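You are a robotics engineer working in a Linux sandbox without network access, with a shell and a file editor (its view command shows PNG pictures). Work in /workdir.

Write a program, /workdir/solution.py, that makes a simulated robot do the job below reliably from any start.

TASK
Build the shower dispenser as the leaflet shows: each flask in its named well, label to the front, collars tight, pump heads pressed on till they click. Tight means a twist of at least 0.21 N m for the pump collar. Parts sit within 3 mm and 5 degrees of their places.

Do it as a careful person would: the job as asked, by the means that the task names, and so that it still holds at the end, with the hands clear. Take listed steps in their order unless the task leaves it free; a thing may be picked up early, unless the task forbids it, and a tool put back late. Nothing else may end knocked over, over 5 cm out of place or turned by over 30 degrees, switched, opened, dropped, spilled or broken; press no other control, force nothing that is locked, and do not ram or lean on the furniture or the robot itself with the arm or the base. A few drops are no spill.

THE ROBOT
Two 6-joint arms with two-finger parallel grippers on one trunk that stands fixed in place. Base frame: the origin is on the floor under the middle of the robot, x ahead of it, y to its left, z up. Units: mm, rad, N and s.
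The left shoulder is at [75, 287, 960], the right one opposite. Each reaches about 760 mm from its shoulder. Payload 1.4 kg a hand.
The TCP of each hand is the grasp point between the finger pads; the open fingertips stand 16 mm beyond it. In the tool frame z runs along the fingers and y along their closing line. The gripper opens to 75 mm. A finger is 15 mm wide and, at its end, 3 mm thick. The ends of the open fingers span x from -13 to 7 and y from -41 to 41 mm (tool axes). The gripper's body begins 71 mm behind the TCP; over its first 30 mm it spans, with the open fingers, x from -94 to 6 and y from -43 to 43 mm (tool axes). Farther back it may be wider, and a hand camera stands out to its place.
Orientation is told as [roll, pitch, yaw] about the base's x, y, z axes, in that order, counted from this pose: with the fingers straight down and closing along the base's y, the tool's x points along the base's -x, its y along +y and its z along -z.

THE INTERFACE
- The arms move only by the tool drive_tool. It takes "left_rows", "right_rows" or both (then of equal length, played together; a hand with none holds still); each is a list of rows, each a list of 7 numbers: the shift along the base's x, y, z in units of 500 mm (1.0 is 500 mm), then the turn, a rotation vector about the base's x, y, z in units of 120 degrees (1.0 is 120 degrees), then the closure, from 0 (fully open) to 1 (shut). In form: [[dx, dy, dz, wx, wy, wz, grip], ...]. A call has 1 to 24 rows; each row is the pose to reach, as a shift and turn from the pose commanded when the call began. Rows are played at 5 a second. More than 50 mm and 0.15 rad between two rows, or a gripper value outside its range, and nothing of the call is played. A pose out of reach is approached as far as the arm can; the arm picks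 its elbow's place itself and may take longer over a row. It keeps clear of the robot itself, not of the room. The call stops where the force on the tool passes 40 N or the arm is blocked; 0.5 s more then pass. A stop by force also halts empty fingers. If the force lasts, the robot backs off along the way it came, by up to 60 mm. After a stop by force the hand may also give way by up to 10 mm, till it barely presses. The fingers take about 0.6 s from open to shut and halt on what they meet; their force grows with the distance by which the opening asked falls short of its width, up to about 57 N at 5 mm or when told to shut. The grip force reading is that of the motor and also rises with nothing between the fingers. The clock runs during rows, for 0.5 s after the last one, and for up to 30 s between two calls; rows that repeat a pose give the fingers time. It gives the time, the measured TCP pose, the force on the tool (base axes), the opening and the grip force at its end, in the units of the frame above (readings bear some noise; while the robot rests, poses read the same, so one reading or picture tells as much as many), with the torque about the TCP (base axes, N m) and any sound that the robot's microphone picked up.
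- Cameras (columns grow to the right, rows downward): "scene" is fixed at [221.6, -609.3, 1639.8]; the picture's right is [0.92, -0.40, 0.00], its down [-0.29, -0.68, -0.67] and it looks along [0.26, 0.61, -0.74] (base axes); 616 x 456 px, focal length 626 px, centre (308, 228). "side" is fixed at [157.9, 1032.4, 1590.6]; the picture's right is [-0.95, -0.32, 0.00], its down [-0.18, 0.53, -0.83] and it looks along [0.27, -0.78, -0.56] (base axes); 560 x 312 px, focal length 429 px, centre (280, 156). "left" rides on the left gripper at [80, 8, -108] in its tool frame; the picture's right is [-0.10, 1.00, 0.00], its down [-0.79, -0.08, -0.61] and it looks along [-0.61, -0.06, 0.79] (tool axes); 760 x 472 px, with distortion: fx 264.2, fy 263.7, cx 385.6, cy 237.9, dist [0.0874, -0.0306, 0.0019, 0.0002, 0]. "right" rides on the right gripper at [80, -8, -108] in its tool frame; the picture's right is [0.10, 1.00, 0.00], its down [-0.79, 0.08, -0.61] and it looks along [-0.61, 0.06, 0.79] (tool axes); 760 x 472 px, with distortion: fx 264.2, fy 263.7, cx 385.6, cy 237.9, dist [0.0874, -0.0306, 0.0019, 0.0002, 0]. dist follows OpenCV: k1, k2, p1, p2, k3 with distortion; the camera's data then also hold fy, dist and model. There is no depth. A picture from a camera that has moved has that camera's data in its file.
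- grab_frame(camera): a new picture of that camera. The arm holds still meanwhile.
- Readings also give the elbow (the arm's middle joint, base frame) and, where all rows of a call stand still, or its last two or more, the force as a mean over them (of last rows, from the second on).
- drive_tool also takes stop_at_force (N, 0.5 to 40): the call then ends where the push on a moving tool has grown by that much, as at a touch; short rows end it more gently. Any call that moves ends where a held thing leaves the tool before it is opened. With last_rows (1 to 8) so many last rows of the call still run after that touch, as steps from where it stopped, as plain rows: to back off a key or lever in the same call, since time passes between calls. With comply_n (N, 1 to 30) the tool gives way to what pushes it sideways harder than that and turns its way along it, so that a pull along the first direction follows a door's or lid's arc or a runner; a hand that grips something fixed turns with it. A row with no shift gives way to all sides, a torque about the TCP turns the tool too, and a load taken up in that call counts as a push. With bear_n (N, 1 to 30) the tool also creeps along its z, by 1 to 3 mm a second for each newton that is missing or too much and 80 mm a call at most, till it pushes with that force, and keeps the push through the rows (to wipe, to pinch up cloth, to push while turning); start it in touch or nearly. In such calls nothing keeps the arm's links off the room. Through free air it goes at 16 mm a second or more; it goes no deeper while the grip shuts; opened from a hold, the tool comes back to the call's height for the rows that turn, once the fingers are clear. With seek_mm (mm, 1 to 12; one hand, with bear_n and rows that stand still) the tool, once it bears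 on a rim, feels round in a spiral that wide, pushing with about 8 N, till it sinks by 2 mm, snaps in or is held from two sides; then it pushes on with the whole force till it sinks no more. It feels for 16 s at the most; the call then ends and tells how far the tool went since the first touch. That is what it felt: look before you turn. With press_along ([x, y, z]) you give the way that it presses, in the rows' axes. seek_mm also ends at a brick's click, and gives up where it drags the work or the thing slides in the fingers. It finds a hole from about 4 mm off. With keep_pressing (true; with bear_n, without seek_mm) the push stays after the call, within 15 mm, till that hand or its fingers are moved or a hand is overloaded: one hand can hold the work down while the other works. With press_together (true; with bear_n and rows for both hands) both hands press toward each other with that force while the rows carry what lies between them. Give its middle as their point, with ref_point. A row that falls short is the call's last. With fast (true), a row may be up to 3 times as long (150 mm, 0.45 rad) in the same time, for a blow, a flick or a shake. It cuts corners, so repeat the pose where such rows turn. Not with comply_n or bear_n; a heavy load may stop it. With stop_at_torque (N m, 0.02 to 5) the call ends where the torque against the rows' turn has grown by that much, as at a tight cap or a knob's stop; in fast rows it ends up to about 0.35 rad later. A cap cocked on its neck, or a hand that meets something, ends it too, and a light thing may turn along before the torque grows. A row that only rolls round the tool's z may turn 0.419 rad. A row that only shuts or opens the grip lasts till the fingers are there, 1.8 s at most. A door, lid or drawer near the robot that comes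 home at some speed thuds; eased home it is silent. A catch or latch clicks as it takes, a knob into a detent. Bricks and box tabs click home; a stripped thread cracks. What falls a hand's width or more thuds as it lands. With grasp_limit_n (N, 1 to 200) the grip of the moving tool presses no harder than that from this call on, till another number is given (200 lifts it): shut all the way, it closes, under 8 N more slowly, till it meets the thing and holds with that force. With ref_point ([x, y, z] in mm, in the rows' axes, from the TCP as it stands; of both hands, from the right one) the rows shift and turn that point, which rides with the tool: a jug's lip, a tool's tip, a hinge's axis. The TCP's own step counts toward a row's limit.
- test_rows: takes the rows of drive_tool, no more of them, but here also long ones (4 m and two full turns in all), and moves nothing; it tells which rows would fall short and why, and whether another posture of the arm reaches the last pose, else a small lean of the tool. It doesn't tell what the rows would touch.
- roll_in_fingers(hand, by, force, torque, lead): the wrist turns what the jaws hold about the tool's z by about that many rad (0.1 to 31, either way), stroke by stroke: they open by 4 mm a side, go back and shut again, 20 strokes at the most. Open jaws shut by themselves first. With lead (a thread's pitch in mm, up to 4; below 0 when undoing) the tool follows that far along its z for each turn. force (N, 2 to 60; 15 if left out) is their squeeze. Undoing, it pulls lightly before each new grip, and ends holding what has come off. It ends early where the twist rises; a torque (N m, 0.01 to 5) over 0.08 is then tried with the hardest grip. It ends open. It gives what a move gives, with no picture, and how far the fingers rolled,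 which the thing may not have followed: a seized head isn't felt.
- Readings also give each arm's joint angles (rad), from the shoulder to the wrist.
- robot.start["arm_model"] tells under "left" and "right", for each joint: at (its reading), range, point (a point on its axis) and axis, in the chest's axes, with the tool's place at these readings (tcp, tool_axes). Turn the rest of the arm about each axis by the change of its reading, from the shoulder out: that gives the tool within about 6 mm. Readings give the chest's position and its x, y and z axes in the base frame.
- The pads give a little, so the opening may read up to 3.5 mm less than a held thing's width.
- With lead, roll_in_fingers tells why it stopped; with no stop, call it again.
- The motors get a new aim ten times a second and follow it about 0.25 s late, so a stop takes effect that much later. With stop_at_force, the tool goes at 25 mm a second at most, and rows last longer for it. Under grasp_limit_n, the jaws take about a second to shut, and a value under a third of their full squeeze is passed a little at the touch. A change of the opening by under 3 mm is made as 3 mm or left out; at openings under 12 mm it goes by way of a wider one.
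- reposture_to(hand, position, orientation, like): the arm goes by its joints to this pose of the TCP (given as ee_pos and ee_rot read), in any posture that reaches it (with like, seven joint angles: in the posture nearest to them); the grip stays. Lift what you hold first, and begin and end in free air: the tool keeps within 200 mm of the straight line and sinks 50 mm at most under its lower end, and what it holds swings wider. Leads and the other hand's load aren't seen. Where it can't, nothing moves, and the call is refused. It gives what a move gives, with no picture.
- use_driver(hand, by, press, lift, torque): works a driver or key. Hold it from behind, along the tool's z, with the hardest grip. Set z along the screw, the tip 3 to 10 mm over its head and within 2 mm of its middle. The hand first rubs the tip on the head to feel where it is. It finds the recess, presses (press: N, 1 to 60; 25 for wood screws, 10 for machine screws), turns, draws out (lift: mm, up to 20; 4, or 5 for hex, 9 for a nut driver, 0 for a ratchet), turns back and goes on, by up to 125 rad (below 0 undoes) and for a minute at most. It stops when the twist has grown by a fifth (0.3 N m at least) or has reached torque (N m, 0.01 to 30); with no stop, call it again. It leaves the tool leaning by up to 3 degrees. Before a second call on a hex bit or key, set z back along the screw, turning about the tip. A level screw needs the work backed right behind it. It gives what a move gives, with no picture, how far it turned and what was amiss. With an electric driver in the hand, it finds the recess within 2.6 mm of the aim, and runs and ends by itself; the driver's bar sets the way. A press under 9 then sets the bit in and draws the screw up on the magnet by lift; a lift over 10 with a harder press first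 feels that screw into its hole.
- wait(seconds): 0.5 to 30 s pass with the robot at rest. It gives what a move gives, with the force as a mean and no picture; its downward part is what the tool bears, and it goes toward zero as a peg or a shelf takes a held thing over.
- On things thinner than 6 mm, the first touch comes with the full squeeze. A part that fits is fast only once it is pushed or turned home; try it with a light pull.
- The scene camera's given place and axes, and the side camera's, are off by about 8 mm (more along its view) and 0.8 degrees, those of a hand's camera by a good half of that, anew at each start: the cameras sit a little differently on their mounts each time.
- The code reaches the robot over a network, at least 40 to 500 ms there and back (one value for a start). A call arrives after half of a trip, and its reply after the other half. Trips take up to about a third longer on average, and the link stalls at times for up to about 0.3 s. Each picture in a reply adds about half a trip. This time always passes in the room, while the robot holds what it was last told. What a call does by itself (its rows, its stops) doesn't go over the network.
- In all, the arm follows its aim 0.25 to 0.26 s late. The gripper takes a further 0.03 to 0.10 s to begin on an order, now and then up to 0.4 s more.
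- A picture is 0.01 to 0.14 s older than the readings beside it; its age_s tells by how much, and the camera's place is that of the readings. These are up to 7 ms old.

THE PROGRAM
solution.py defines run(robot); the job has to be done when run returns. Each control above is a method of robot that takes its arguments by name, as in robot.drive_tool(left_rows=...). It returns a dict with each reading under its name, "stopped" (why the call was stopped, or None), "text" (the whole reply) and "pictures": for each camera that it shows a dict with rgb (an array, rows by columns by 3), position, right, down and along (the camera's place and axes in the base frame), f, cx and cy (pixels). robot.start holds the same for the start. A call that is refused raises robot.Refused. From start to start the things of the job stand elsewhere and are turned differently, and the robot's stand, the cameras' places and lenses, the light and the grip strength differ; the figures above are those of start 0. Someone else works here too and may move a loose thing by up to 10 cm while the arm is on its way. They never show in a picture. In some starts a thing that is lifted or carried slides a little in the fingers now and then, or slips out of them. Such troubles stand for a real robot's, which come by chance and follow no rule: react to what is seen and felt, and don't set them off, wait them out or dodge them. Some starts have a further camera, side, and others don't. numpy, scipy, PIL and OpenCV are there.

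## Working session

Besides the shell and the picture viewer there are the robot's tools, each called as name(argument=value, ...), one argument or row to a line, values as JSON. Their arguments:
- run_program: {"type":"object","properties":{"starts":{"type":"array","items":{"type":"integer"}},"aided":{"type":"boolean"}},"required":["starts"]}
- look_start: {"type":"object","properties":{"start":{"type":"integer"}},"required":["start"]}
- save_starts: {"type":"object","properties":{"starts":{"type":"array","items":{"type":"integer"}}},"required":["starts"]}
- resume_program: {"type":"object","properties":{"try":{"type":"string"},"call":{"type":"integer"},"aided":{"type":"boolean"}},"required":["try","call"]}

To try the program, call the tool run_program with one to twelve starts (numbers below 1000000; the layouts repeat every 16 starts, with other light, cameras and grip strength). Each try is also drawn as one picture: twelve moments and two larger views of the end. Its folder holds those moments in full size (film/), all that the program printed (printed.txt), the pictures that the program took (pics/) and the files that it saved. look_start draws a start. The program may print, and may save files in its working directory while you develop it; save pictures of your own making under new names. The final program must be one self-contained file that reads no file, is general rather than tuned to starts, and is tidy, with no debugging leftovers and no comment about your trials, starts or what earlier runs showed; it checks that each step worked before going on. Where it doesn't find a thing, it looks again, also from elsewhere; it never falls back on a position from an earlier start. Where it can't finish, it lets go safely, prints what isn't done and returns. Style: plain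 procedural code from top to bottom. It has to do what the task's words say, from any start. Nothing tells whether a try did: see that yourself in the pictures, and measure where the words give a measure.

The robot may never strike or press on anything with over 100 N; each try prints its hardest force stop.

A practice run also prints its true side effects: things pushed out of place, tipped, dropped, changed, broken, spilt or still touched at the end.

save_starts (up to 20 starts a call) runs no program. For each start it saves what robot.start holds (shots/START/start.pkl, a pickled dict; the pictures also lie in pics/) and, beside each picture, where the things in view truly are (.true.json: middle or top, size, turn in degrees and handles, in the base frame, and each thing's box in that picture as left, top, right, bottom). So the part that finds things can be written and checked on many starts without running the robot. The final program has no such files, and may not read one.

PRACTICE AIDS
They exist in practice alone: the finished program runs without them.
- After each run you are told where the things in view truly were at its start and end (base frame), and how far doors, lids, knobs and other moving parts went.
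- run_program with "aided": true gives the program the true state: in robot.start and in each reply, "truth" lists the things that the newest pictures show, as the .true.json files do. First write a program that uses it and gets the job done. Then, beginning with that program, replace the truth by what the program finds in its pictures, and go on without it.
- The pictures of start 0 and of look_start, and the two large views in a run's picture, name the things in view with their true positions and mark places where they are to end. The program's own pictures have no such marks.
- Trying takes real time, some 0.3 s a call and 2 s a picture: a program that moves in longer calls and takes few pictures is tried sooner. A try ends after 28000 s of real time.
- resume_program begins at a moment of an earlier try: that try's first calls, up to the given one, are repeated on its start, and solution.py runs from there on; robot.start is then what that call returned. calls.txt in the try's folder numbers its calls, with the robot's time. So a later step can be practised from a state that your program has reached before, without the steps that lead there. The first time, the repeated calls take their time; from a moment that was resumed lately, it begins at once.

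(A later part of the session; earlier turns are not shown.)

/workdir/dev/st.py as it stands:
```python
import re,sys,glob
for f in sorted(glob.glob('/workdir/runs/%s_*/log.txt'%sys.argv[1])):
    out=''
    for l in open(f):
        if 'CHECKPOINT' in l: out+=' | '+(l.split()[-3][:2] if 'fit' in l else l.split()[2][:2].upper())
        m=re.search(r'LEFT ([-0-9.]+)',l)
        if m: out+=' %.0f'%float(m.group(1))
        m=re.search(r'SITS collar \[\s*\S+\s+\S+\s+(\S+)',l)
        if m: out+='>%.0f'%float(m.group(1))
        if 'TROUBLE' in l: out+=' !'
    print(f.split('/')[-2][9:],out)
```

run_program(
  starts=[18,20,21,26,31,29,32,34,35,38,39,41],
  aided=true,
)

```text
start 18: the program ran to its end; ended at 883 s after 612 calls; force stops 0; side effects: none; picture: runs/015_start18/film.png
truly, at the start (base frame, mm): shampoo flask middle [502.0, 291.0, 811.0], turned -95.0 degrees; pump stem middle [456.0, -97.0, 818.0], turned -95.0 degrees; conditioner flask middle [602.0, 338.0, 811.0], turned -95.0 degrees; pump stem middle [524.0, -102.0, 818.0], turned -95.0 degrees; shower gel flask middle [512.0, 400.0, 811.0], turned -95.0 degrees; pump stem middle [592.0, -108.0, 818.0], turned -95.0 degrees; pump collar middle [451.0, -161.0, 763.0], turned -95.0 degrees; pump head middle [449.0, -226.0, 766.0], turned -95.0 degrees; pump collar middle [519.0, -167.0, 763.0], turned -95.0 degrees; pump head middle [517.0, -232.0, 766.0], turned -95.0 degrees; pump collar middle [586.0, -173.0, 763.0], turned -95.0 degrees; pump head middle [584.0, -238.0, 766.0], turned -95.0 degrees; dispenser holder middle [508.0, 90.0, 772.0], turned -95.0 degrees; dispenser kit board middle [550.0, 86.0, 766.0], turned -95.0 degrees
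truly, at the end (base frame, mm): shampoo flask middle [518.0, 168.0, 819.0], turned -95.0 degrees; pump stem middle [518.0, 169.0, 847.0], turned -72.0 degrees; conditioner flask middle [510.0, 90.0, 819.0], turned -96.0 degrees; pump stem middle [510.0, 90.0, 847.0], turned -82.0 degrees; shower gel flask middle [504.0, 10.0, 819.0], turned -96.0 degrees; pump stem middle [504.0, 10.0, 847.0], turned -87.0 degrees; pump collar middle [510.0, 90.0, 873.0], turned -86.0 degrees; pump head middle [507.0, 170.0, 911.0], turned -96.0 degrees; pump collar middle [518.0, 168.0, 873.0], turned -73.0 degrees; pump head middle [499.0, 91.0, 912.0], turned -95.0 degrees; pump collar middle [504.0, 10.0, 873.0], turned -90.0 degrees; pump head middle [493.0, 11.0, 911.0], turned -94.0 degrees; dispenser holder middle [508.0, 90.0, 772.0], turned -95.0 degrees; dispenser kit board middle [550.0, 86.0, 766.0], turned -95.0 degrees
The dispenser is built.

start 20: the program ran to its end; ended at 1119 s after 577 calls; force stops 0; side effects: none; picture: runs/015_start20/film.png
truly, at the start (base frame, mm): shampoo flask middle [477.0, 276.0, 811.0], turned -88.0 degrees; pump stem middle [474.0, -114.0, 818.0], turned -88.0 degrees; conditioner flask middle [570.0, 334.0, 811.0], turned -88.0 degrees; pump stem middle [542.0, -112.0, 818.0], turned -88.0 degrees; shower gel flask middle [474.0, 386.0, 811.0], turned -88.0 degrees; pump stem middle [610.0, -110.0, 818.0], turned -88.0 degrees; pump collar middle [476.0, -179.0, 763.0], turned -88.0 degrees; pump head middle [492.0, -270.0, 766.0], turned 16.0 degrees; pump collar middle [544.0, -177.0, 763.0], turned -88.0 degrees; pump head middle [549.0, -242.0, 766.0], turned -88.0 degrees; pump collar middle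 [612.0, -175.0, 763.0], turned -88.0 degrees; pump head middle [646.0, -238.0, 766.0], turned 167.0 degrees; dispenser holder middle [505.0, 77.0, 772.0], turned -88.0 degrees; dispenser kit board middle [547.0, 78.0, 766.0], turned -88.0 degrees
truly, at the end (base frame, mm): shampoo flask middle [505.0, 156.0, 819.0], turned -89.0 degrees; pump stem middle [505.0, 156.0, 847.0], turned -57.0 degrees; conditioner flask middle [507.0, 76.0, 819.0], turned -90.0 degrees; pump stem middle [509.0, -3.0, 847.0], turned -75.0 degrees; shower gel flask middle [509.0, -4.0, 819.0], turned -90.0 degrees; pump stem middle [507.0, 77.0, 847.0], turned -63.0 degrees; pump collar middle [505.0, 156.0, 873.0], turned -82.0 degrees; pump head middle [496.0, 77.0, 912.0], turned -90.0 degrees; pump collar middle [507.0, 76.0, 873.0], turned -67.0 degrees; pump head middle [493.0, 156.0, 911.0], turned -89.0 degrees; pump collar middle [509.0, -4.0, 873.0], turned -79.0 degrees; pump head middle [497.0, -3.0, 912.0], turned -89.0 degrees; dispenser holder middle [505.0, 77.0, 772.0], turned -89.0 degrees; dispenser kit board middle [547.0, 78.0, 766.0], turned -88.0 degrees
The dispenser is built.

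start 21: the program ran to its end; ended at 873 s after 576 calls; force stops 0; side effects: none; picture: runs/015_start21/film.png
truly, at the start (base frame, mm): shampoo flask middle [504.0, 269.0, 811.0], turned -81.0 degrees; pump stem middle [465.0, -118.0, 818.0], turned -96.0 degrees; conditioner flask middle [622.0, 312.0, 811.0], turned -96.0 degrees; pump stem middle [532.0, -125.0, 818.0], turned -96.0 degrees; shower gel flask middle [534.0, 378.0, 811.0], turned -96.0 degrees; pump stem middle [600.0, -133.0, 818.0], turned -96.0 degrees; pump collar middle [458.0, -182.0, 763.0], turned -96.0 degrees; pump head middle [454.0, -247.0, 766.0], turned -96.0 degrees; pump collar middle [525.0, -190.0, 763.0], turned -96.0 degrees; pump head middle [521.0, -255.0, 766.0], turned -96.0 degrees; pump collar middle [593.0, -198.0, 763.0], turned -96.0 degrees; pump head middle [589.0, -263.0, 766.0], turned -96.0 degrees; dispenser holder middle [522.0, 67.0, 772.0], turned -96.0 degrees; dispenser kit board middle [564.0, 62.0, 766.0], turned -96.0 degrees
truly, at the end (base frame, mm): shampoo flask middle [533.0, 146.0, 819.0], turned -96.0 degrees; pump stem middle [533.0, 145.0, 847.0], turned -82.0 degrees; conditioner flask middle [523.0, 67.0, 819.0], turned -97.0 degrees; pump stem middle [523.0, 67.0, 847.0], turned -75.0 degrees; shower gel flask middle [515.0, -13.0, 819.0], turned -98.0 degrees; pump stem middle [515.0, -12.0, 847.0], turned -84.0 degrees; pump collar middle [523.0, 67.0, 873.0], turned -74.0 degrees; pump head middle [521.0, 147.0, 911.0], turned -97.0 degrees; pump collar middle [533.0, 146.0, 873.0], turned -74.0 degrees; pump head middle [512.0, 68.0, 913.0], turned -97.0 degrees; pump collar middle [515.0, -13.0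, 873.0], turned -74.0 degrees; pump head middle [503.0, -11.0, 912.0], turned -98.0 degrees; dispenser holder middle [522.0, 67.0, 772.0], turned -96.0 degrees
The dispenser is built.

start 26: the program ran to its end; ended at 983 s after 555 calls; force stops 0; side effects: none; picture: runs/015_start26/film.png
truly, at the start (base frame, mm): shampoo flask middle [472.0, 254.0, 811.0], turned -88.0 degrees; pump stem middle [474.0, -136.0, 818.0], turned -88.0 degrees; conditioner flask middle [565.0, 312.0, 811.0], turned -88.0 degrees; pump stem middle [542.0, -134.0, 818.0], turned -88.0 degrees; shower gel flask middle [474.0, 380.0, 811.0], turned 67.0 degrees; pump stem middle [610.0, -131.0, 818.0], turned -88.0 degrees; pump collar middle [476.0, -201.0, 763.0], turned -88.0 degrees; pump head middle [482.0, -266.0, 766.0], turned -88.0 degrees; pump collar middle [533.0, -190.0, 763.0], turned -68.0 degrees; pump head middle [550.0, -264.0, 766.0], turned -88.0 degrees; pump collar middle [629.0, -199.0, 763.0], turned -95.0 degrees; pump head middle [618.0, -261.0, 766.0], turned -88.0 degrees; dispenser holder middle [503.0, 55.0, 772.0], turned -88.0 degrees; dispenser kit board middle [545.0, 56.0, 766.0], turned -88.0 degrees
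truly, at the end (base frame, mm): shampoo flask middle [502.0, 135.0, 819.0], turned -90.0 degrees; pump stem middle [502.0, 135.0, 847.0], turned -56.0 degrees; conditioner flask middle [505.0, 55.0, 819.0], turned -89.0 degrees; pump stem middle [507.0, -25.0, 847.0], turned -75.0 degrees; shower gel flask middle [507.0, -25.0, 819.0], turned -90.0 degrees; pump stem middle [505.0, 55.0, 847.0], turned -70.0 degrees; pump collar middle [502.0, 135.0, 873.0], turned -68.0 degrees; pump head middle [490.0, 135.0, 911.0], turned -87.0 degrees; pump collar middle [505.0, 55.0, 873.0], turned -89.0 degrees; pump head middle [495.0, -26.0, 911.0], turned -88.0 degrees; pump collar middle [507.0, -25.0, 873.0], turned -93.0 degrees; pump head middle [494.0, 54.0, 911.0], turned -88.0 degrees; dispenser holder middle [503.0, 55.0, 772.0], turned -88.0 degrees; dispenser kit board middle [545.0, 56.0, 766.0], turned -88.0 degrees
The dispenser is built.

start 31: the program ran to its end; ended at 892 s after 560 calls; force stops 0; side effects: none; picture: runs/015_start31/film.png
truly, at the start (base frame, mm): shampoo flask middle [442.0, 286.0, 811.0], turned -85.0 degrees; pump stem middle [465.0, -104.0, 818.0], turned -85.0 degrees; conditioner flask middle [531.0, 349.0, 811.0], turned -85.0 degrees; pump stem middle [533.0, -97.0, 818.0], turned -85.0 degrees; shower gel flask middle [444.0, 388.0, 811.0], turned -108.0 degrees; pump stem middle [601.0, -91.0, 818.0], turned -85.0 degrees; pump collar middle [471.0, -168.0, 763.0], turned -85.0 degrees; pump head middle [481.0, -233.0, 766.0], turned -85.0 degrees; pump collar middle [539.0, -162.0, 763.0], turned -85.0 degrees; pump head middle [548.0, -226.0, 766.0], turned -85.0 degrees; pump collar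 middle [622.0, -168.0, 763.0], turned -50.0 degrees; pump head middle [616.0, -220.0, 766.0], turned -85.0 degrees; dispenser holder middle [483.0, 89.0, 772.0], turned -85.0 degrees; dispenser kit board middle [525.0, 93.0, 766.0], turned -85.0 degrees
truly, at the end (base frame, mm): shampoo flask middle [478.0, 169.0, 819.0], turned -86.0 degrees; pump stem middle [478.0, 168.0, 847.0], turned -48.0 degrees; conditioner flask middle [485.0, 89.0, 819.0], turned -87.0 degrees; pump stem middle [493.0, 10.0, 847.0], turned -80.0 degrees; shower gel flask middle [492.0, 9.0, 819.0], turned -86.0 degrees; pump stem middle [486.0, 89.0, 847.0], turned -68.0 degrees; pump collar middle [478.0, 169.0, 873.0], turned -64.0 degrees; pump head middle [474.0, 88.0, 912.0], turned -85.0 degrees; pump collar middle [485.0, 89.0, 873.0], turned -62.0 degrees; pump head middle [481.0, 9.0, 912.0], turned -85.0 degrees; pump collar middle [492.0, 9.0, 873.0], turned -27.0 degrees; pump head middle [467.0, 167.0, 912.0], turned -83.0 degrees; dispenser holder middle [483.0, 89.0, 772.0], turned -85.0 degrees; dispenser kit board middle [525.0, 93.0, 766.0], turned -85.0 degrees
The dispenser is built.

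start 29: the program ran to its end; ended at 943 s after 639 calls; force stops 0; side effects: none; picture: runs/015_start29/film.png
truly, at the start (base frame, mm): shampoo flask middle [489.0, 176.0, 811.0], turned 96.0 degrees; pump stem middle [443.0, -192.0, 818.0], turned -96.0 degrees; conditioner flask middle [596.0, 239.0, 811.0], turned -96.0 degrees; pump stem middle [510.0, -199.0, 818.0], turned -96.0 degrees; shower gel flask middle [507.0, 304.0, 811.0], turned -96.0 degrees; pump stem middle [578.0, -206.0, 818.0], turned -96.0 degrees; pump collar middle [451.0, -272.0, 763.0], turned 105.0 degrees; pump head middle [433.0, -322.0, 766.0], turned -96.0 degrees; pump collar middle [504.0, -264.0, 763.0], turned -96.0 degrees; pump head middle [500.0, -329.0, 766.0], turned -96.0 degrees; pump collar middle [571.0, -271.0, 763.0], turned -96.0 degrees; pump head middle [571.0, -346.0, 766.0], turned -160.0 degrees; dispenser holder middle [498.0, -7.0, 772.0], turned -96.0 degrees; dispenser kit board middle [540.0, -11.0, 766.0], turned -96.0 degrees
truly, at the end (base frame, mm): shampoo flask middle [508.0, 72.0, 819.0], turned -97.0 degrees; pump stem middle [491.0, -87.0, 847.0], turned -83.0 degrees; conditioner flask middle [500.0, -7.0, 819.0], turned -98.0 degrees; pump stem middle [499.0, -7.0, 847.0], turned -70.0 degrees; shower gel flask middle [492.0, -87.0, 819.0], turned -98.0 degrees; pump stem middle [508.0, 73.0, 847.0], turned -68.0 degrees; pump collar middle [492.0, -87.0, 873.0], turned 66.0 degrees; pump head middle [497.0, 74.0, 912.0], turned -96.0 degrees; pump collar middle [508.0, 72.0, 873.0], turned -73.0 degrees; pump head middle [488.0, -6.0, 912.0], turned -96.0 degrees; pump collar middle [500.0, -7.0, 873.0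], turned -75.0 degrees; pump head middle [480.0, -86.0, 912.0], turned -97.0 degrees; dispenser holder middle [498.0, -7.0, 772.0], turned -96.0 degrees; dispenser kit board middle [540.0, -11.0, 766.0], turned -96.0 degrees
The dispenser is built.

start 32: the program ran to its end; ended at 848 s after 597 calls; force stops 0; side effects: none; picture: runs/015_start32/film.png
truly, at the start (base frame, mm): shampoo flask middle [465.0, 266.0, 811.0], turned -16.0 degrees; pump stem middle [474.0, -126.0, 818.0], turned -90.0 degrees; conditioner flask middle [580.0, 320.0, 811.0], turned -90.0 degrees; pump stem middle [542.0, -126.0, 818.0], turned -90.0 degrees; shower gel flask middle [485.0, 374.0, 811.0], turned -90.0 degrees; pump stem middle [610.0, -125.0, 818.0], turned -90.0 degrees; pump collar middle [474.0, -191.0, 763.0], turned -90.0 degrees; pump head middle [478.0, -256.0, 766.0], turned -90.0 degrees; pump collar middle [542.0, -191.0, 763.0], turned -90.0 degrees; pump head middle [546.0, -256.0, 766.0], turned -90.0 degrees; pump collar middle [610.0, -190.0, 763.0], turned -90.0 degrees; pump head middle [614.0, -255.0, 766.0], turned -90.0 degrees; dispenser holder middle [509.0, 64.0, 772.0], turned -90.0 degrees; dispenser kit board middle [551.0, 64.0, 766.0], turned -90.0 degrees
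truly, at the end (base frame, mm): shampoo flask middle [511.0, 144.0, 819.0], turned -91.0 degrees; pump stem middle [510.0, 144.0, 847.0], turned -76.0 degrees; conditioner flask middle [511.0, 64.0, 819.0], turned -92.0 degrees; pump stem middle [510.0, -16.0, 847.0], turned -69.0 degrees; shower gel flask middle [510.0, -16.0, 819.0], turned -91.0 degrees; pump stem middle [511.0, 64.0, 847.0], turned -77.0 degrees; pump collar middle [511.0, 144.0, 873.0], turned -67.0 degrees; pump head middle [499.0, 144.0, 912.0], turned -90.0 degrees; pump collar middle [511.0, 64.0, 873.0], turned -70.0 degrees; pump head middle [500.0, 64.0, 912.0], turned -90.0 degrees; pump collar middle [510.0, -16.0, 873.0], turned -68.0 degrees; pump head middle [498.0, -16.0, 912.0], turned -91.0 degrees; dispenser holder middle [509.0, 64.0, 772.0], turned -90.0 degrees; dispenser kit board middle [551.0, 64.0, 766.0], turned -90.0 degrees
The dispenser is built.

start 34: the program ran to its end; ended at 1490 s after 761 calls; force stops 0; side effects: none; picture: runs/015_start34/film.png
truly, at the start (base frame, mm): shampoo flask middle [502.0, 291.0, 811.0], turned -95.0 degrees; pump stem middle [456.0, -97.0, 818.0], turned -95.0 degrees; conditioner flask middle [602.0, 338.0, 811.0], turned -95.0 degrees; pump stem middle [524.0, -102.0, 818.0], turned -95.0 degrees; shower gel flask middle [512.0, 400.0, 811.0], turned -95.0 degrees; pump stem middle [592.0, -108.0, 818.0], turned -95.0 degrees; pump collar middle [451.0, -161.0, 763.0], turned -95.0 degrees; pump head middle [449.0, -226.0, 766.0], turned -95.0 degrees; pump collar middle [519.0, -167.0, 763.0], turned -95.0 degrees; pump head middle [517.0, -232.0, 766.0], turned -95.0 degrees; pump collar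 middle [586.0, -173.0, 763.0], turned -95.0 degrees; pump head middle [584.0, -238.0, 766.0], turned -95.0 degrees; dispenser holder middle [508.0, 90.0, 772.0], turned -95.0 degrees; dispenser kit board middle [550.0, 86.0, 766.0], turned -95.0 degrees
truly, at the end (base frame, mm): shampoo flask middle [517.0, 169.0, 819.0], turned -96.0 degrees; pump stem middle [518.0, 169.0, 847.0], turned -89.0 degrees; conditioner flask middle [510.0, 89.0, 819.0], turned -97.0 degrees; pump stem middle [511.0, 90.0, 847.0], turned -79.0 degrees; shower gel flask middle [503.0, 9.0, 819.0], turned -97.0 degrees; pump stem middle [504.0, 9.0, 847.0], turned -81.0 degrees; pump collar middle [510.0, 89.0, 873.0], turned -88.0 degrees; pump head middle [506.0, 170.0, 911.0], turned -95.0 degrees; pump collar middle [517.0, 169.0, 873.0], turned -73.0 degrees; pump head middle [507.0, -240.0, 761.0], turned -77.0 degrees; pump collar middle [503.0, 9.0, 873.0], turned -89.0 degrees; pump head middle [584.0, -238.0, 766.0], turned -95.0 degrees; dispenser holder middle [508.0, 90.0, 772.0], turned -95.0 degrees; dispenser kit board middle [550.0, 86.0, 766.0], turned -95.0 degrees
Stopped, as a head is nowhere to be seen. Not done: fit the conditioner head; fit the shower gel head; press the conditioner head home; press the shower gel head home.

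start 35: the program ran to its end; ended at 912 s after 568 calls; force stops 0; side effects: none; picture: runs/015_start35/film.png
truly, at the start (base frame, mm): shampoo flask middle [446.0, 290.0, 811.0], turned -86.0 degrees; pump stem middle [458.0, -100.0, 818.0], turned -86.0 degrees; conditioner flask middle [537.0, 351.0, 811.0], turned -86.0 degrees; pump stem middle [526.0, -96.0, 818.0], turned -86.0 degrees; shower gel flask middle [436.0, 388.0, 811.0], turned 2.0 degrees; pump stem middle [594.0, -91.0, 818.0], turned -86.0 degrees; pump collar middle [462.0, -165.0, 763.0], turned -86.0 degrees; pump head middle [470.0, -230.0, 766.0], turned -86.0 degrees; pump collar middle [530.0, -161.0, 763.0], turned -86.0 degrees; pump head middle [538.0, -225.0, 766.0], turned -86.0 degrees; pump collar middle [605.0, -165.0, 763.0], turned 48.0 degrees; pump head middle [606.0, -221.0, 766.0], turned -86.0 degrees; dispenser holder middle [482.0, 92.0, 772.0], turned -86.0 degrees; dispenser kit board middle [524.0, 95.0, 766.0], turned -86.0 degrees
truly, at the end (base frame, mm): shampoo flask middle [479.0, 172.0, 819.0], turned -86.0 degrees; pump stem middle [479.0, 172.0, 847.0], turned -46.0 degrees; conditioner flask middle [484.0, 92.0, 819.0], turned -87.0 degrees; pump stem middle [489.0, 12.0, 847.0], turned -75.0 degrees; shower gel flask middle [489.0, 12.0, 819.0], turned -87.0 degrees; pump stem middle [484.0, 92.0, 847.0], turned -57.0 degrees; pump collar middle [479.0, 172.0, 873.0], turned -63.0 degrees; pump head middle [467.0, 171.0, 912.0], turned -85.0 degrees; pump collar middle [484.0, 92.0, 873.0], turned -78.0 degrees; pump head middle [473.0, 91.0, 912.0], turned -85.0 degrees; pump collar middle [489.0, 12.0, 873.0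], turned 69.0 degrees; pump head middle [477.0, 11.0, 912.0], turned -87.0 degrees; dispenser holder middle [482.0, 92.0, 772.0], turned -86.0 degrees; dispenser kit board middle [524.0, 94.0, 766.0], turned -86.0 degrees
The dispenser is built.

start 38: the program ran to its end; ended at 816 s after 574 calls; force stops 0; side effects: none; picture: runs/015_start38/film.png
truly, at the start (base frame, mm): shampoo flask middle [504.0, 150.0, 811.0], turned -93.0 degrees; pump stem middle [472.0, -238.0, 818.0], turned -93.0 degrees; conditioner flask middle [602.0, 201.0, 811.0], turned -93.0 degrees; pump stem middle [540.0, -242.0, 818.0], turned -93.0 degrees; shower gel flask middle [510.0, 260.0, 811.0], turned -93.0 degrees; pump stem middle [608.0, -245.0, 818.0], turned -93.0 degrees; pump collar middle [468.0, -303.0, 763.0], turned -93.0 degrees; pump head middle [469.0, -368.0, 766.0], turned -93.0 degrees; pump collar middle [549.0, -304.0, 763.0], turned -28.0 degrees; pump head middle [533.0, -374.0, 766.0], turned 34.0 degrees; pump collar middle [603.0, -295.0, 763.0], turned 7.0 degrees; pump head middle [604.0, -375.0, 766.0], turned -93.0 degrees; dispenser holder middle [517.0, -50.0, 772.0], turned -93.0 degrees; dispenser kit board middle [559.0, -53.0, 766.0], turned -93.0 degrees
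truly, at the end (base frame, mm): shampoo flask middle [523.0, 29.0, 819.0], turned -95.0 degrees; pump stem middle [524.0, 29.0, 847.0], turned -67.0 degrees; conditioner flask middle [519.0, -51.0, 819.0], turned -95.0 degrees; pump stem middle [520.0, -51.0, 847.0], turned -77.0 degrees; shower gel flask middle [515.0, -131.0, 819.0], turned -94.0 degrees; pump stem middle [515.0, -130.0, 847.0], turned -75.0 degrees; pump collar middle [523.0, 29.0, 873.0], turned -84.0 degrees; pump head middle [508.0, -50.0, 912.0], turned -94.0 degrees; pump collar middle [519.0, -51.0, 873.0], turned -37.0 degrees; pump head middle [504.0, -130.0, 911.0], turned -93.0 degrees; pump collar middle [515.0, -131.0, 873.0], turned -45.0 degrees; pump head middle [513.0, 30.0, 912.0], turned -91.0 degrees; dispenser holder middle [517.0, -51.0, 772.0], turned -93.0 degrees; dispenser kit board middle [559.0, -53.0, 766.0], turned -93.0 degrees
The dispenser is built.

start 39: the program ran to its end; ended at 1608 s after 805 calls; force stops 0; side effects: none; picture: runs/015_start39/film.png
truly, at the start (base frame, mm): shampoo flask middle [500.0, 154.0, 811.0], turned -94.0 degrees; pump stem middle [463.0, -234.0, 818.0], turned -94.0 degrees; conditioner flask middle [598.0, 203.0, 811.0], turned -94.0 degrees; pump stem middle [531.0, -238.0, 818.0], turned -94.0 degrees; shower gel flask middle [507.0, 264.0, 811.0], turned -94.0 degrees; pump stem middle [599.0, -242.0, 818.0], turned -94.0 degrees; pump collar middle [459.0, -299.0, 763.0], turned -94.0 degrees; pump head middle [461.0, -365.0, 766.0], turned 87.0 degrees; pump collar middle [527.0, -318.0, 763.0], turned -111.0 degrees; pump head middle [526.0, -368.0, 766.0], turned -94.0 degrees; pump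 collar middle [595.0, -307.0, 763.0], turned -94.0 degrees; pump head middle [594.0, -372.0, 766.0], turned -94.0 degrees; dispenser holder middle [511.0, -47.0, 772.0], turned -94.0 degrees; dispenser kit board middle [552.0, -49.0, 766.0], turned -94.0 degrees
truly, at the end (base frame, mm): shampoo flask middle [517.0, 32.0, 819.0], turned -94.0 degrees; pump stem middle [517.0, 32.0, 847.0], turned -61.0 degrees; conditioner flask middle [513.0, -47.0, 819.0], turned -94.0 degrees; pump stem middle [514.0, -47.0, 847.0], turned -75.0 degrees; shower gel flask middle [508.0, -127.0, 819.0], turned -96.0 degrees; pump stem middle [508.0, -126.0, 847.0], turned -80.0 degrees; pump collar middle [517.0, 32.0, 873.0], turned -71.0 degrees; pump head middle [461.0, -365.0, 766.0], turned 87.0 degrees; pump collar middle [508.0, -127.0, 873.0], turned -59.0 degrees; pump head middle [510.0, -292.0, 766.0], turned 48.0 degrees; pump collar middle [513.0, -47.0, 873.0], turned -87.0 degrees; pump head middle [506.0, 33.0, 912.0], turned -94.0 degrees; dispenser holder middle [511.0, -47.0, 772.0], turned -94.0 degrees; dispenser kit board middle [553.0, -49.0, 766.0], turned -94.0 degrees
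Stopped, as a head is nowhere to be seen. Not done: fit the conditioner head; fit the shower gel head; press the conditioner head home; press the shower gel head home.

start 41: the program ran to its end; ended at 1072 s after 694 calls; force stops 0; side effects: none; picture: runs/015_start41/film.png
truly, at the start (base frame, mm): shampoo flask middle [485.0, 227.0, 811.0], turned -90.0 degrees; pump stem middle [469.0, -163.0, 818.0], turned -90.0 degrees; conditioner flask middle [580.0, 282.0, 811.0], turned -90.0 degrees; pump stem middle [537.0, -163.0, 818.0], turned -90.0 degrees; shower gel flask middle [491.0, 322.0, 811.0], turned 131.0 degrees; pump stem middle [605.0, -164.0, 818.0], turned -90.0 degrees; pump collar middle [468.0, -228.0, 763.0], turned -90.0 degrees; pump head middle [465.0, -304.0, 766.0], turned 173.0 degrees; pump collar middle [536.0, -228.0, 763.0], turned -90.0 degrees; pump head middle [539.0, -293.0, 766.0], turned -90.0 degrees; pump collar middle [611.0, -244.0, 763.0], turned -119.0 degrees; pump head middle [607.0, -294.0, 766.0], turned -90.0 degrees; dispenser holder middle [506.0, 27.0, 772.0], turned -90.0 degrees; dispenser kit board middle [548.0, 27.0, 766.0], turned -90.0 degrees
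truly, at the end (base frame, mm): shampoo flask middle [510.0, 107.0, 819.0], turned -91.0 degrees; pump stem middle [510.0, 107.0, 847.0], turned -57.0 degrees; conditioner flask middle [509.0, 27.0, 819.0], turned -91.0 degrees; pump stem middle [508.0, -53.0, 847.0], turned -74.0 degrees; shower gel flask middle [508.0, -53.0, 819.0], turned -91.0 degrees; pump stem middle [509.0, 27.0, 847.0], turned -79.0 degrees; pump collar middle [510.0, 107.0, 873.0], turned -68.0 degrees; pump head middle [497.0, -53.0, 912.0], turned -91.0 degrees; pump collar middle [509.0, 27.0, 873.0], turned -80.0 degrees; pump head middle [498.0, 27.0, 912.0], turned -90.0 degrees; pump collar middle [508.0, -53.0, 873.0], turned -66.0 degrees; pump head middle [498.0, 107.0, 911.0], turned -91.0 degrees; dispenser holder middle [506.0, 27.0, 772.0], turned -91.0 degrees
The dispenser is built.
```

```bash
cd /workdir; for d in runs/015_*; do echo == $d; grep -E "TROUBLE|LOST|TURN" $d/log.txt | cut -c1-200; done; cd dev; python st.py 015 | tail -40
```

```text
== runs/015_start18
[221|720s] TROUBLE the shampoo collar does not sit right
== runs/015_start20
[472|2230s] TURN right head 1 104.76 0.01 to [   0. -260.    0.] -0.0 0.0
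[524|2476s] TURN right head 1 -104.59 0.01 to [   0. -260.    0.] -90.0 0.0
== runs/015_start21
== runs/015_start26
[64|336s] TURN left flask 1 154.33 0.08 to [-60. 250.   0.] 60.0 0.0
== runs/015_start29
[73|335s] TURN left flask 1 -167.63 0.12 to [-60. 195.   0.] -60.0 0.0
== runs/015_start31
== runs/015_start32
== runs/015_start34
[510|2026s] TROUBLE the right hand stopped short (stopped in row 6 (right hand): the held thing left the tool; the commanded pose is now the measured one)
[511|2028s] LOST head [([-51.2, 79.8, 159.0], 0.0, 1), ([-14.4, -328.5, 9.0], 18.0, 74), ([62.1, -319.8, 14.0], 0.0, 0)]
[562|2271s] TROUBLE a head is nowhere to be seen
[611|2507s] TROUBLE a head is nowhere to be seen
[660|2734s] TROUBLE a head is nowhere to be seen
[709|2940s] TROUBLE a head is nowhere to be seen
[758|3147s] TROUBLE a head is nowhere to be seen
== runs/015_start35
[472|1916s] TROUBLE the head can't be made out in the fingers
== runs/015_start38
== runs/015_start39
[554|2274s] TROUBLE the right hand stopped short (stopped in row 10 (right hand): the held thing left the tool; the commanded pose is now the measured one)
[555|2276s] LOST head [([-69.7, -321.6, 14.0], -179.0, 0), ([-25.9, -245.4, 14.0], 142.0, 180), ([-52.6, 78.5, 160.0], 0.0, 1)]
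[606|2511s] TROUBLE a head is nowhere to be seen
[655|2741s] TROUBLE a head is nowhere to be seen
[704|2956s] TROUBLE a head is nowhere to be seen
[753|3177s] TROUBLE a head is nowhere to be seen
[802|3388s] TROUBLE a head is nowhere to be seen
== runs/015_start41
[67|321s] TURN left flask 1 131.99 0.11 to [-60. 250.   0.] 60.0 0.0
[93|394s] TURN left flask 1 148.99 0.05 to [-60. 250.   0.] 60.0 0.0
[300|939s] TROUBLE the collar is no longer at its place
[313|986s] TROUBLE the collar is no longer at its place
[326|1034s] TROUBLE the collar is no longer at its place
[339|1083s] TROUBLE the collar is no longer at its place
18  | FI | FI | fl -0 | fl 0 | fl -0 | st -2 | st -0 | st -1 | co 12 5>5 ! | co 5>-0 | co 5>0 | co 7>0 | TI | TI | TI | he 3 | he 2 | he 1 | EN
20  | FI | FI | fl 2 | fl -1 | fl -0 | st -0 | st 0 | st 0 | co 5>1 | co 4>1 | co 6>1 | TI | TI | TI | he 2 | he 1 | he 3 | EN
21  | FI | FI | fl 2 | fl 0 | fl -0 | st -2 | st -0 | st -0 | co 4>0 | co 5>1 | co 4>0 | TI | TI | TI | he 2 | he 2 | he 1 | EN
26  | FI | FI | fl 0 | fl 0 | fl 1 | st 0 | st -0 | st -0 | co 5>0 | co 7>0 | co 6>0 | TI | TI | TI | he 1 | he 1 | he 1 | EN
29  | FI | FI | fl 1 | fl 1 | fl 0 | st -0 | st -1 | st 1 | co 10 6>1 | co 10 5>0 | co 8 10 1>0 | TI | TI | TI | he 1 | he 2 | he 6 6 6 1 | EN
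31  | FI | FI | fl -0 | fl -0 | fl -0 | st -0 | st -0 | st -1 | co 5>0 | co 12 10 11 5>0 | co 4>0 | TI | TI | TI | he 3 | he 3 | he 2 | EN
32  | FI | FI | fl 1 | fl 0 | fl 4 | st -1 | st 1 | st -1 | co 5>1 | co 9 5>0 | co 7>0 | TI | TI | TI | he 2 | he 2 | he 5 1 | EN
34  | FI | FI | fl 1 | fl 1 | fl -0 | st 73 74 -1 | st 0 | st 0 | co 4>0 | co 6>0 | co 6>0 | TI | TI | TI | he 2 | he ! | he ! | he ! | he ! | he ! | he ! | EN
35  | FI | FI | fl 0 | fl -0 | fl 0 | st -1 | st -0 | st -0 | co 5>0 | co 6>0 | co 7>0 | TI | TI | TI | he ! | he 6 2 | he 2 | he 1 | EN
38  | FI | FI | fl 0 | fl 0 | fl 1 | st 0 | st -0 | st -1 | co 8 6>1 | co 6>0 | co 4>1 | TI | TI | TI | he 2 | he 2 | he 2 | EN
39  | FI | FI | fl -1 | fl 1 | fl -0 | st -1 | st -0 | st -0 | co 4>0 | co 4>0 | co 10 10 9 9 5>-0 | TI | TI | TI | he 6 2 | he ! | he ! | he ! | he ! | he ! | he ! | EN
41  | FI | FI | fl 2 | fl 1 | fl 1 | st 1 | st 1 | st -0 | co 3>1 | co 4>1 | co ! | co ! | co ! | co ! | co 10 2>0 | TI | TI | TI | he 3 | he 2 | he 1 | EN
```

```bash
cd /workdir/dev && ./seg 015_start34 500 512 'cal|fit#' | cut -c1-260; echo; ./seg 015_start39 544 556 'cal|fit#' | cut -c1-260
```

```text
[500] SITS head [-0.2 -0.25 -9.33 0.3 -0.31 -2.25] [([-51.2,79.8,159],0,2)]
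[500] grip right conditioner head 37.9
[500] TAKE head right 30 50
[501] r 18 [-30.9 -342.2 59] 29.4 50 lag [-0.3 -1.5 1.4 -0.3] F [-2.1,-0.2,0.4] Tz 0.01 w 39.5 0 
[502] r 1 [-30.9 -341.4 59.3] 29.4 50.2 lag [-0.3 -0.7 1.7 -0.3] F [-1,0.4,0.7] Tz -0.01 w 45.6 0 
[504] r 4 [-5.1 -326.1 30.5] 31 49.9 lag [-1.1 -0.6 1.6 -0.4] F [-1.2,-0.6,0] Tz -0.02 w 45.6 0 
[506] r 1 [1.8 -323.3 25.3] 31.8 50.2 lag [-0.3 -1.2 1.6 -0.3] F [-0.6,0.3,-1.2] Tz 0.04 w 45.6 0 
[507] r 1 [1.7 -323.1 24.7] 31.9 50.2 lag [-0.4 -1 1 -0.2] F [-0.8,-0.1,-0.1] Tz -0.08 w 26.6 57 
[508] r 7 [1.3 -324.2 74.4] 31.7 50 lag [-0.5 -1 -0.3 -0.1] F [0.6,-1.2,-1.3] Tz 0 w 26.6 57 
[508] watch left [-40 0 180] -64.89 15 260 36
[509] l 3 [-33.2 156 249.9] -29.5 55.3 lag [-0.8 -0.2 -0.4 -0.3] F [2.8,-0.1,0.3] Tz -0.01 w 74.9 0 
[510] r 16 [-6.5 -265.3 172.9] 31.4 50.3 lag [14.2 -265.7 -27.5 1.2] F [0.2,-0.3,-1.7] Tz 0.06 w 0 44 @6: LEFT-TOOL ['heard: thud']
[510] TROUBLE the right hand stopped short (@6: LEFT-TOOL)
[511] LOST head [([-51.2,79.8,159],0,1),([-14.4,-328.5,9],18,74),([62.1,-319.8,14],0,0)]
[512] r 1 [-6.9 -264.8 172.3] 31.6 50.3 lag [0 0 -0.1 -0] F [-0.2,-0.4,-0.2] Tz -0.04 w 0 44 

[544] SITS head [-0.5 -0.42 -8.03 0.18 -0.68 -0.5] [([-52.6,78.5,160],0,1)]
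[544] grip right conditioner head 39.72
[544] TAKE head right 15 30
[545] r 18 [-21.5 -330 72.1] 14.9 30.2 lag [0.8 -2 1.4 -0.5] F [-0.7,0.8,1] Tz -0.03 w 39.5 0 
[546] r 1 [-21.9 -329.4 71.7] 14.9 30 lag [0.4 -1.4 0.9 -0.5] F [-1.3,0.3,0.6] Tz -0.03 w 45.4 0 
[548] r 4 [-1.4 -320.5 32.7] 15.5 30 lag [0.3 0.3 0.2 -0.2] F [-2.5,0.7,0.5] Tz -0.01 w 45.4 0 
[550] r 1 [2.1 -321.5 26.6] 15 30 lag [0.2 0.1 0.3 -0.2] F [-2.3,0.2,1.1] Tz 0.01 w 45.4 0 
[551] r 1 [3 -321.7 26.9] 15.1 30.1 lag [1.1 -0.1 0.6 -0.1] F [-0.4,-0.3,0.8] Tz -0.02 w 26.4 52 
[552] r 7 [3.6 -321.5 76.5] 15.1 30.1 lag [0.6 0.1 -0.5 0] F [3,-1,-2.2] Tz 0 w 26.4 53 
[552] watch left [-40 0 180] -64.86 15 300 0
[553] l 3 [-114.6 137 262.2] -65 55.4 lag [0.7 -1.9 -2.1 -0.2] F [-1,0.3,-0.2] Tz 0 w 74.5 0 
[554] r 16 [-21.8 -149.6 198.4] 15 30.6 lag [12.4 -152.6 -1.7 -0.2] F [0.1,0.5,-0.6] Tz 0 w 0 40 @10: LEFT-TOOL ['heard: thud']
[554] TROUBLE the right hand stopped short (@10: LEFT-TOOL)
[555] LOST head [([-69.7,-321.6,14],-179,0),([-25.9,-245.4,14],142,180),([-52.6,78.5,160],0,1)]
[556] r 1 [-21.6 -150.6 197.9] 14.9 30.5 lag [0.2 -1 -0.4 -0.1] F [-1.4,-0.2,0.2] Tz -0.03 w 0 40 
```

```bash
cd /workdir/dev && cat src/10_shapes.py
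```

```text
"""Builds the shower dispenser in the leaflet's order: flasks, pump stems, collars, pump heads.

The parts and the kit board are found by fitting their outlines to the edges in the pictures.
Each picture of the board also corrects a model of the arms' and cameras' errors, so that poses
can be given in the board's frame: origin in the middle of its top, x to the back, y to the left.
The wells lie beyond the reach of an upright hand, so the hands work leaning forward.
Lengths are in mm, angles in degrees unless noted, and poses are 4 x 4 matrices.
"""
import itertools

import cv2
import numpy as np
from scipy import ndimage
from scipy.spatial import ConvexHull
from scipy.spatial.transform import Rotation

inv = np.linalg.inv
norm = np.linalg.norm
UP = np.array([0.0, 0.0, 1.0])
HANDS = {"left": 1, "right": -1}
OTHER = {"left": "right", "right": "left"}

# What the program knows at the moment: the robot, its last readings, the calibration, the parts.
S = {}


# ---------------------------------------------------------------- poses

def unit(v):
    return v / np.maximum(norm(v, axis=-1, keepdims=True), 1e-9)


def wrap(angle):
    return (angle + 180) % 360 - 180


def turn(vector):
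    """Rotation matrix of a rotation vector."""
    return cv2.Rodrigues(np.radians(np.array(vector, float)))[0]


def turn_vector(R):
    return np.degrees(Rotation.from_matrix(R).as_rotvec())


def frame(R, position):
    T = np.eye(4)
    T[:3, :3], T[:3, 3] = R, position
    return T


def at(x, y, z=0.0, yaw=0.0):
    return frame(turn([0, 0, yaw]), [x, y, z])


def from_six(x):
    """Pose from a shift and a rotation vector."""
    return frame(turn(x[3:]), x[:3])


def to_six(T):
    return np.r_[T[:3, 3], turn_vector(T[:3, :3])]


def about(point, vector):
    """The motion that turns by a rotation vector about a point."""
    R = turn(vector)
    return frame(R, point - R @ point)


def apply(T, points):
    return np.asarray(points, float) @ T[:3, :3].T + T[:3, 3]


def raised(T, height):
    return at(0, 0, height) @ T


def yaw_of(T):
    return np.degrees(np.arctan2(-T[0, 1], T[1, 1]))


def tilt_of(T):
    return np.degrees(np.arccos(np.clip(T[2, 2], -1, 1)))


def apart(A, B):
    """Distance and angle between two poses."""
    return norm(A[:3, 3] - B[:3, 3]), norm(turn_vector(A[:3, :3] @ B[:3, :3].T))


def between(A, B, step=35.0, angle=7.0):
    """Evenly spaced poses on the straight way from A to B, without A."""
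    shift, rotation = B[:3, 3] - A[:3, 3], turn_vector(B[:3, :3] @ A[:3, :3].T)
    count = int(max(norm(shift) / step, norm(rotation) / angle)) + 1
    return [frame(turn(rotation * k / count) @ A[:3, :3], A[:3, 3] + shift * k / count)
            for k in range(1, count + 1)]


def hand_pose(position, heading, lean):
    """Tool pose with level jaws whose fingers lean from straight down toward the heading."""
    return frame(turn([0, 0, heading]) @ turn([0, 180 - lean, 0]), position)


# ---------------------------------------------------------------- shapes
# A shape is a list of convex pieces and a list of lines drawn on them. A part's origin is the
# middle of its foot, and its front (label, spout) faces its -x.

def piece(points):
    """A convex solid: its planes, its edges and the two faces at each edge."""
    points = np.array(points, float)
    hull = ConvexHull(points)
    pairs = [(i, j, np.delete(hull.simplices[i], k))
             for i, row in enumerate(hull.neighbors) for k, j in enumerate(row) if i < j]
    return {"planes": np.unique(hull.equations.round(4), axis=0),
            "edges": np.array([points[ends] for _, _, ends in pairs]),
            "faces": np.array([hull.equations[[i, j]] for i, j, _ in pairs]),
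            "points": points}


def block(centre, half):
    return piece(np.array(centre) + np.array(list(itertools.product((-1, 1), repeat=3))) * half)


def ring(radius, z, square=0.0):
    """A level circle; with square, a square with rounded corners."""
    angles = np.radians(np.arange(7.5, 360, 15))
    way = np.stack([np.cos(angles), np.sin(angles), 0 * angles], 1)
    return way * radius * 1.004 + np.sign(way) * square + z * UP


def lathe(*sections):
    return piece(np.vstack([ring(*section) for section in sections]))


def tube(a, b, radius):
    """A rod between two points (x, z) of the plane y = 0."""
    way = np.subtract(b, a)
    T = frame(turn([0, np.degrees(np.arctan2(*way)), 0]), [a[0], 0, a[1]])
    return piece(apply(T, np.vstack([ring(radius, -0.6), ring(radius, norm(way) + 0.6)])))


def rectangle(centre, u, v):
    return np.array(centre) + np.array([[-1, -1], [1, -1], [1, 1], [-1, 1]]) @ np.array([u, v], float)


def drawn(corners, facing, inside):
    """A closed line on a face; inside is 1 where that is the brighter side, -1 darker, 0 unknown."""
    return {"edges": np.stack([corners, np.roll(corners, -1, 0)], 1), "middle": corners.mean(0),
            "facing": np.array(facing, float), "inside": inside}


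BOARD_HEIGHT = 752.0
BOARD_HALF = np.array([110.0, 360.0])
TABLE_MIDDLE, TABLE_Z = 550.0, -12.0
WELL_X, WELL_FLOOR, HOLDER_TOP = -40.0, 8.0, 40.0
WELL_Y = {"shampoo": 80.0, "conditioner": 0.0, "shower gel": -80.0}
RACK_PLACE, RACK_HOLES, RACK_FLOOR = (-9.5, -190.0), (-68.3, 0.0, 68.3), 2.0
FLASK_TOP, STEM_FLANGE, STEM_TOP = 118.0, 95.0, 128.0
THREAD_START, THREAD_END, THREAD_PITCH = 119.0, 110.0, 3.0
SPOUT = [(-10, 22.5), (-28.5, 22.5), (-33, 21), (-34.25, 17)]
FRONT = (-1, 0, 0)

SHAPES = {
    "holder": {
        "pieces": [block((-42, 0, 20), (38, 122, 20))],
        "lines": [drawn(rectangle((0, 0, 0), (106.7, 0, 0), (0, 356.7, 0)), UP, -1)] + [
            line for y in WELL_Y.values() for line in (
                drawn(rectangle((-80.65, y, 22.1), (0, 33.3, 0), (0, 0, 8.4)), FRONT, 1),
                drawn(rectangle((-73.35, y, 40.6), (4.8, 0, 0), (0, 25.2, 0)), UP, 1),
                drawn(rectangle((WELL_X, y, HOLDER_TOP), (25.5, 0, 0), (0, 25.5, 0)), UP, -1))],
        "inside": 0, "spacing": 6.0},
    "rack": {"pieces": [block((0, 0, 20), (86, 15, 20))], "lines": [], "inside": 0, "spacing": 6.0},
    "trunk": {"pieces": [block((55, 0, 775), (157, 420, 100))]},
    "flask": {
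        "pieces": [lathe((5, 0, 18.5), (6, 2.5, 18.5), (6, 93, 18.5), (5.5, 99, 17), (12, 101.5)),
                   lathe((12.6, 100), (12.6, FLASK_TOP))],
        "lines": [drawn(ring(8.2, FLASK_TOP), UP, -1)],
        "inside": 0, "spacing": 3.5, "width": 49.0, "height": FLASK_TOP},
    "stem": {
        "pieces": [lathe((2.75, 0), (2.75, 67)), lathe((2.75, 66), (7.5, 74), (7.5, STEM_FLANGE)),
                   lathe((12, STEM_FLANGE), (12, 98)), lathe((6.3, 98), (6.3, 114)),
                   lathe((3.8, 114), (3.8, STEM_TOP))],
        "lines": [], "inside": 0, "spacing": 2.5, "width": 12.6, "height": STEM_TOP},
    "collar": {
        "pieces": [lathe((16.5, 0), (16.5, 22))],
        "lines": [drawn(ring(6.7, 22), UP, -1), drawn(ring(16.4, 22), UP, 0),
                  drawn(ring(13.5, 0), -UP, 0), drawn(ring(16.4, 0), -UP, 0)],
        "inside": 0, "spacing": 2.0, "width": 33.0, "height": 22.0},
    "head": {
        "pieces": [lathe((8.8, 0), (8.8, 17)), lathe((13.7, 17), (13.7, 27.25), (12, 29))]
        + [tube(a, b, 3.2) for a, b in zip(SPOUT, SPOUT[1:])],
        "lines": [], "inside": -1, "spacing": 2.0, "width": 28.0, "height": 29.0},
}

# One finger in the tool frame, y counted from its pad: sections as (z, far x, thickness), and the
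# lines of its outline in the hand's own camera as (from, to, side on which the background lies).
FINGER_NEAR_X = 7.4
FINGER_SECTIONS = np.array([(16, -2, 2.4), (-13, -28, 7.3), (-49, -66, 22), (-71, -94, 22)])
FINGER_OUTLINE = [((7.4, 2.8, 11.8), (7.35, 6.75, -10.0), 1), ((7.47, 8.7, -17.2), (7.73, 18.15, -40.4), 1),
                  ((-8.0, 0.02, 8.7), (-16.4, 0.13, -0.15), -1), ((-19.8, 0.32, -3.9), (-47.4, 2.2, -34.5), -1)]
FINGER_PIECES = {side: [piece([(x, side * y, z) for z, far, thick in FINGER_SECTIONS[k:k + 2]
                               for x in (far - 1, FINGER_NEAR_X + 1) for y in (-0.3, thick + 1)])
                        for k in range(3)] for side in (1, -1)}
PALM_PIECES = [block((-44, 0, -81), (51, 46, 21)), block((-44, 0, -175), (36, 36, 75))]
LINK_PIECE = block((0, 0, 130), (42, 42, 175))
CAMERA_PIECE = block((0, 0, -16), (14, 14, 14))
GROUND_PIECES = [block((0, 0, -20), (*BOARD_HALF, 20)), block((200, 0, TABLE_Z - 50), (480, 900, 50))]
```

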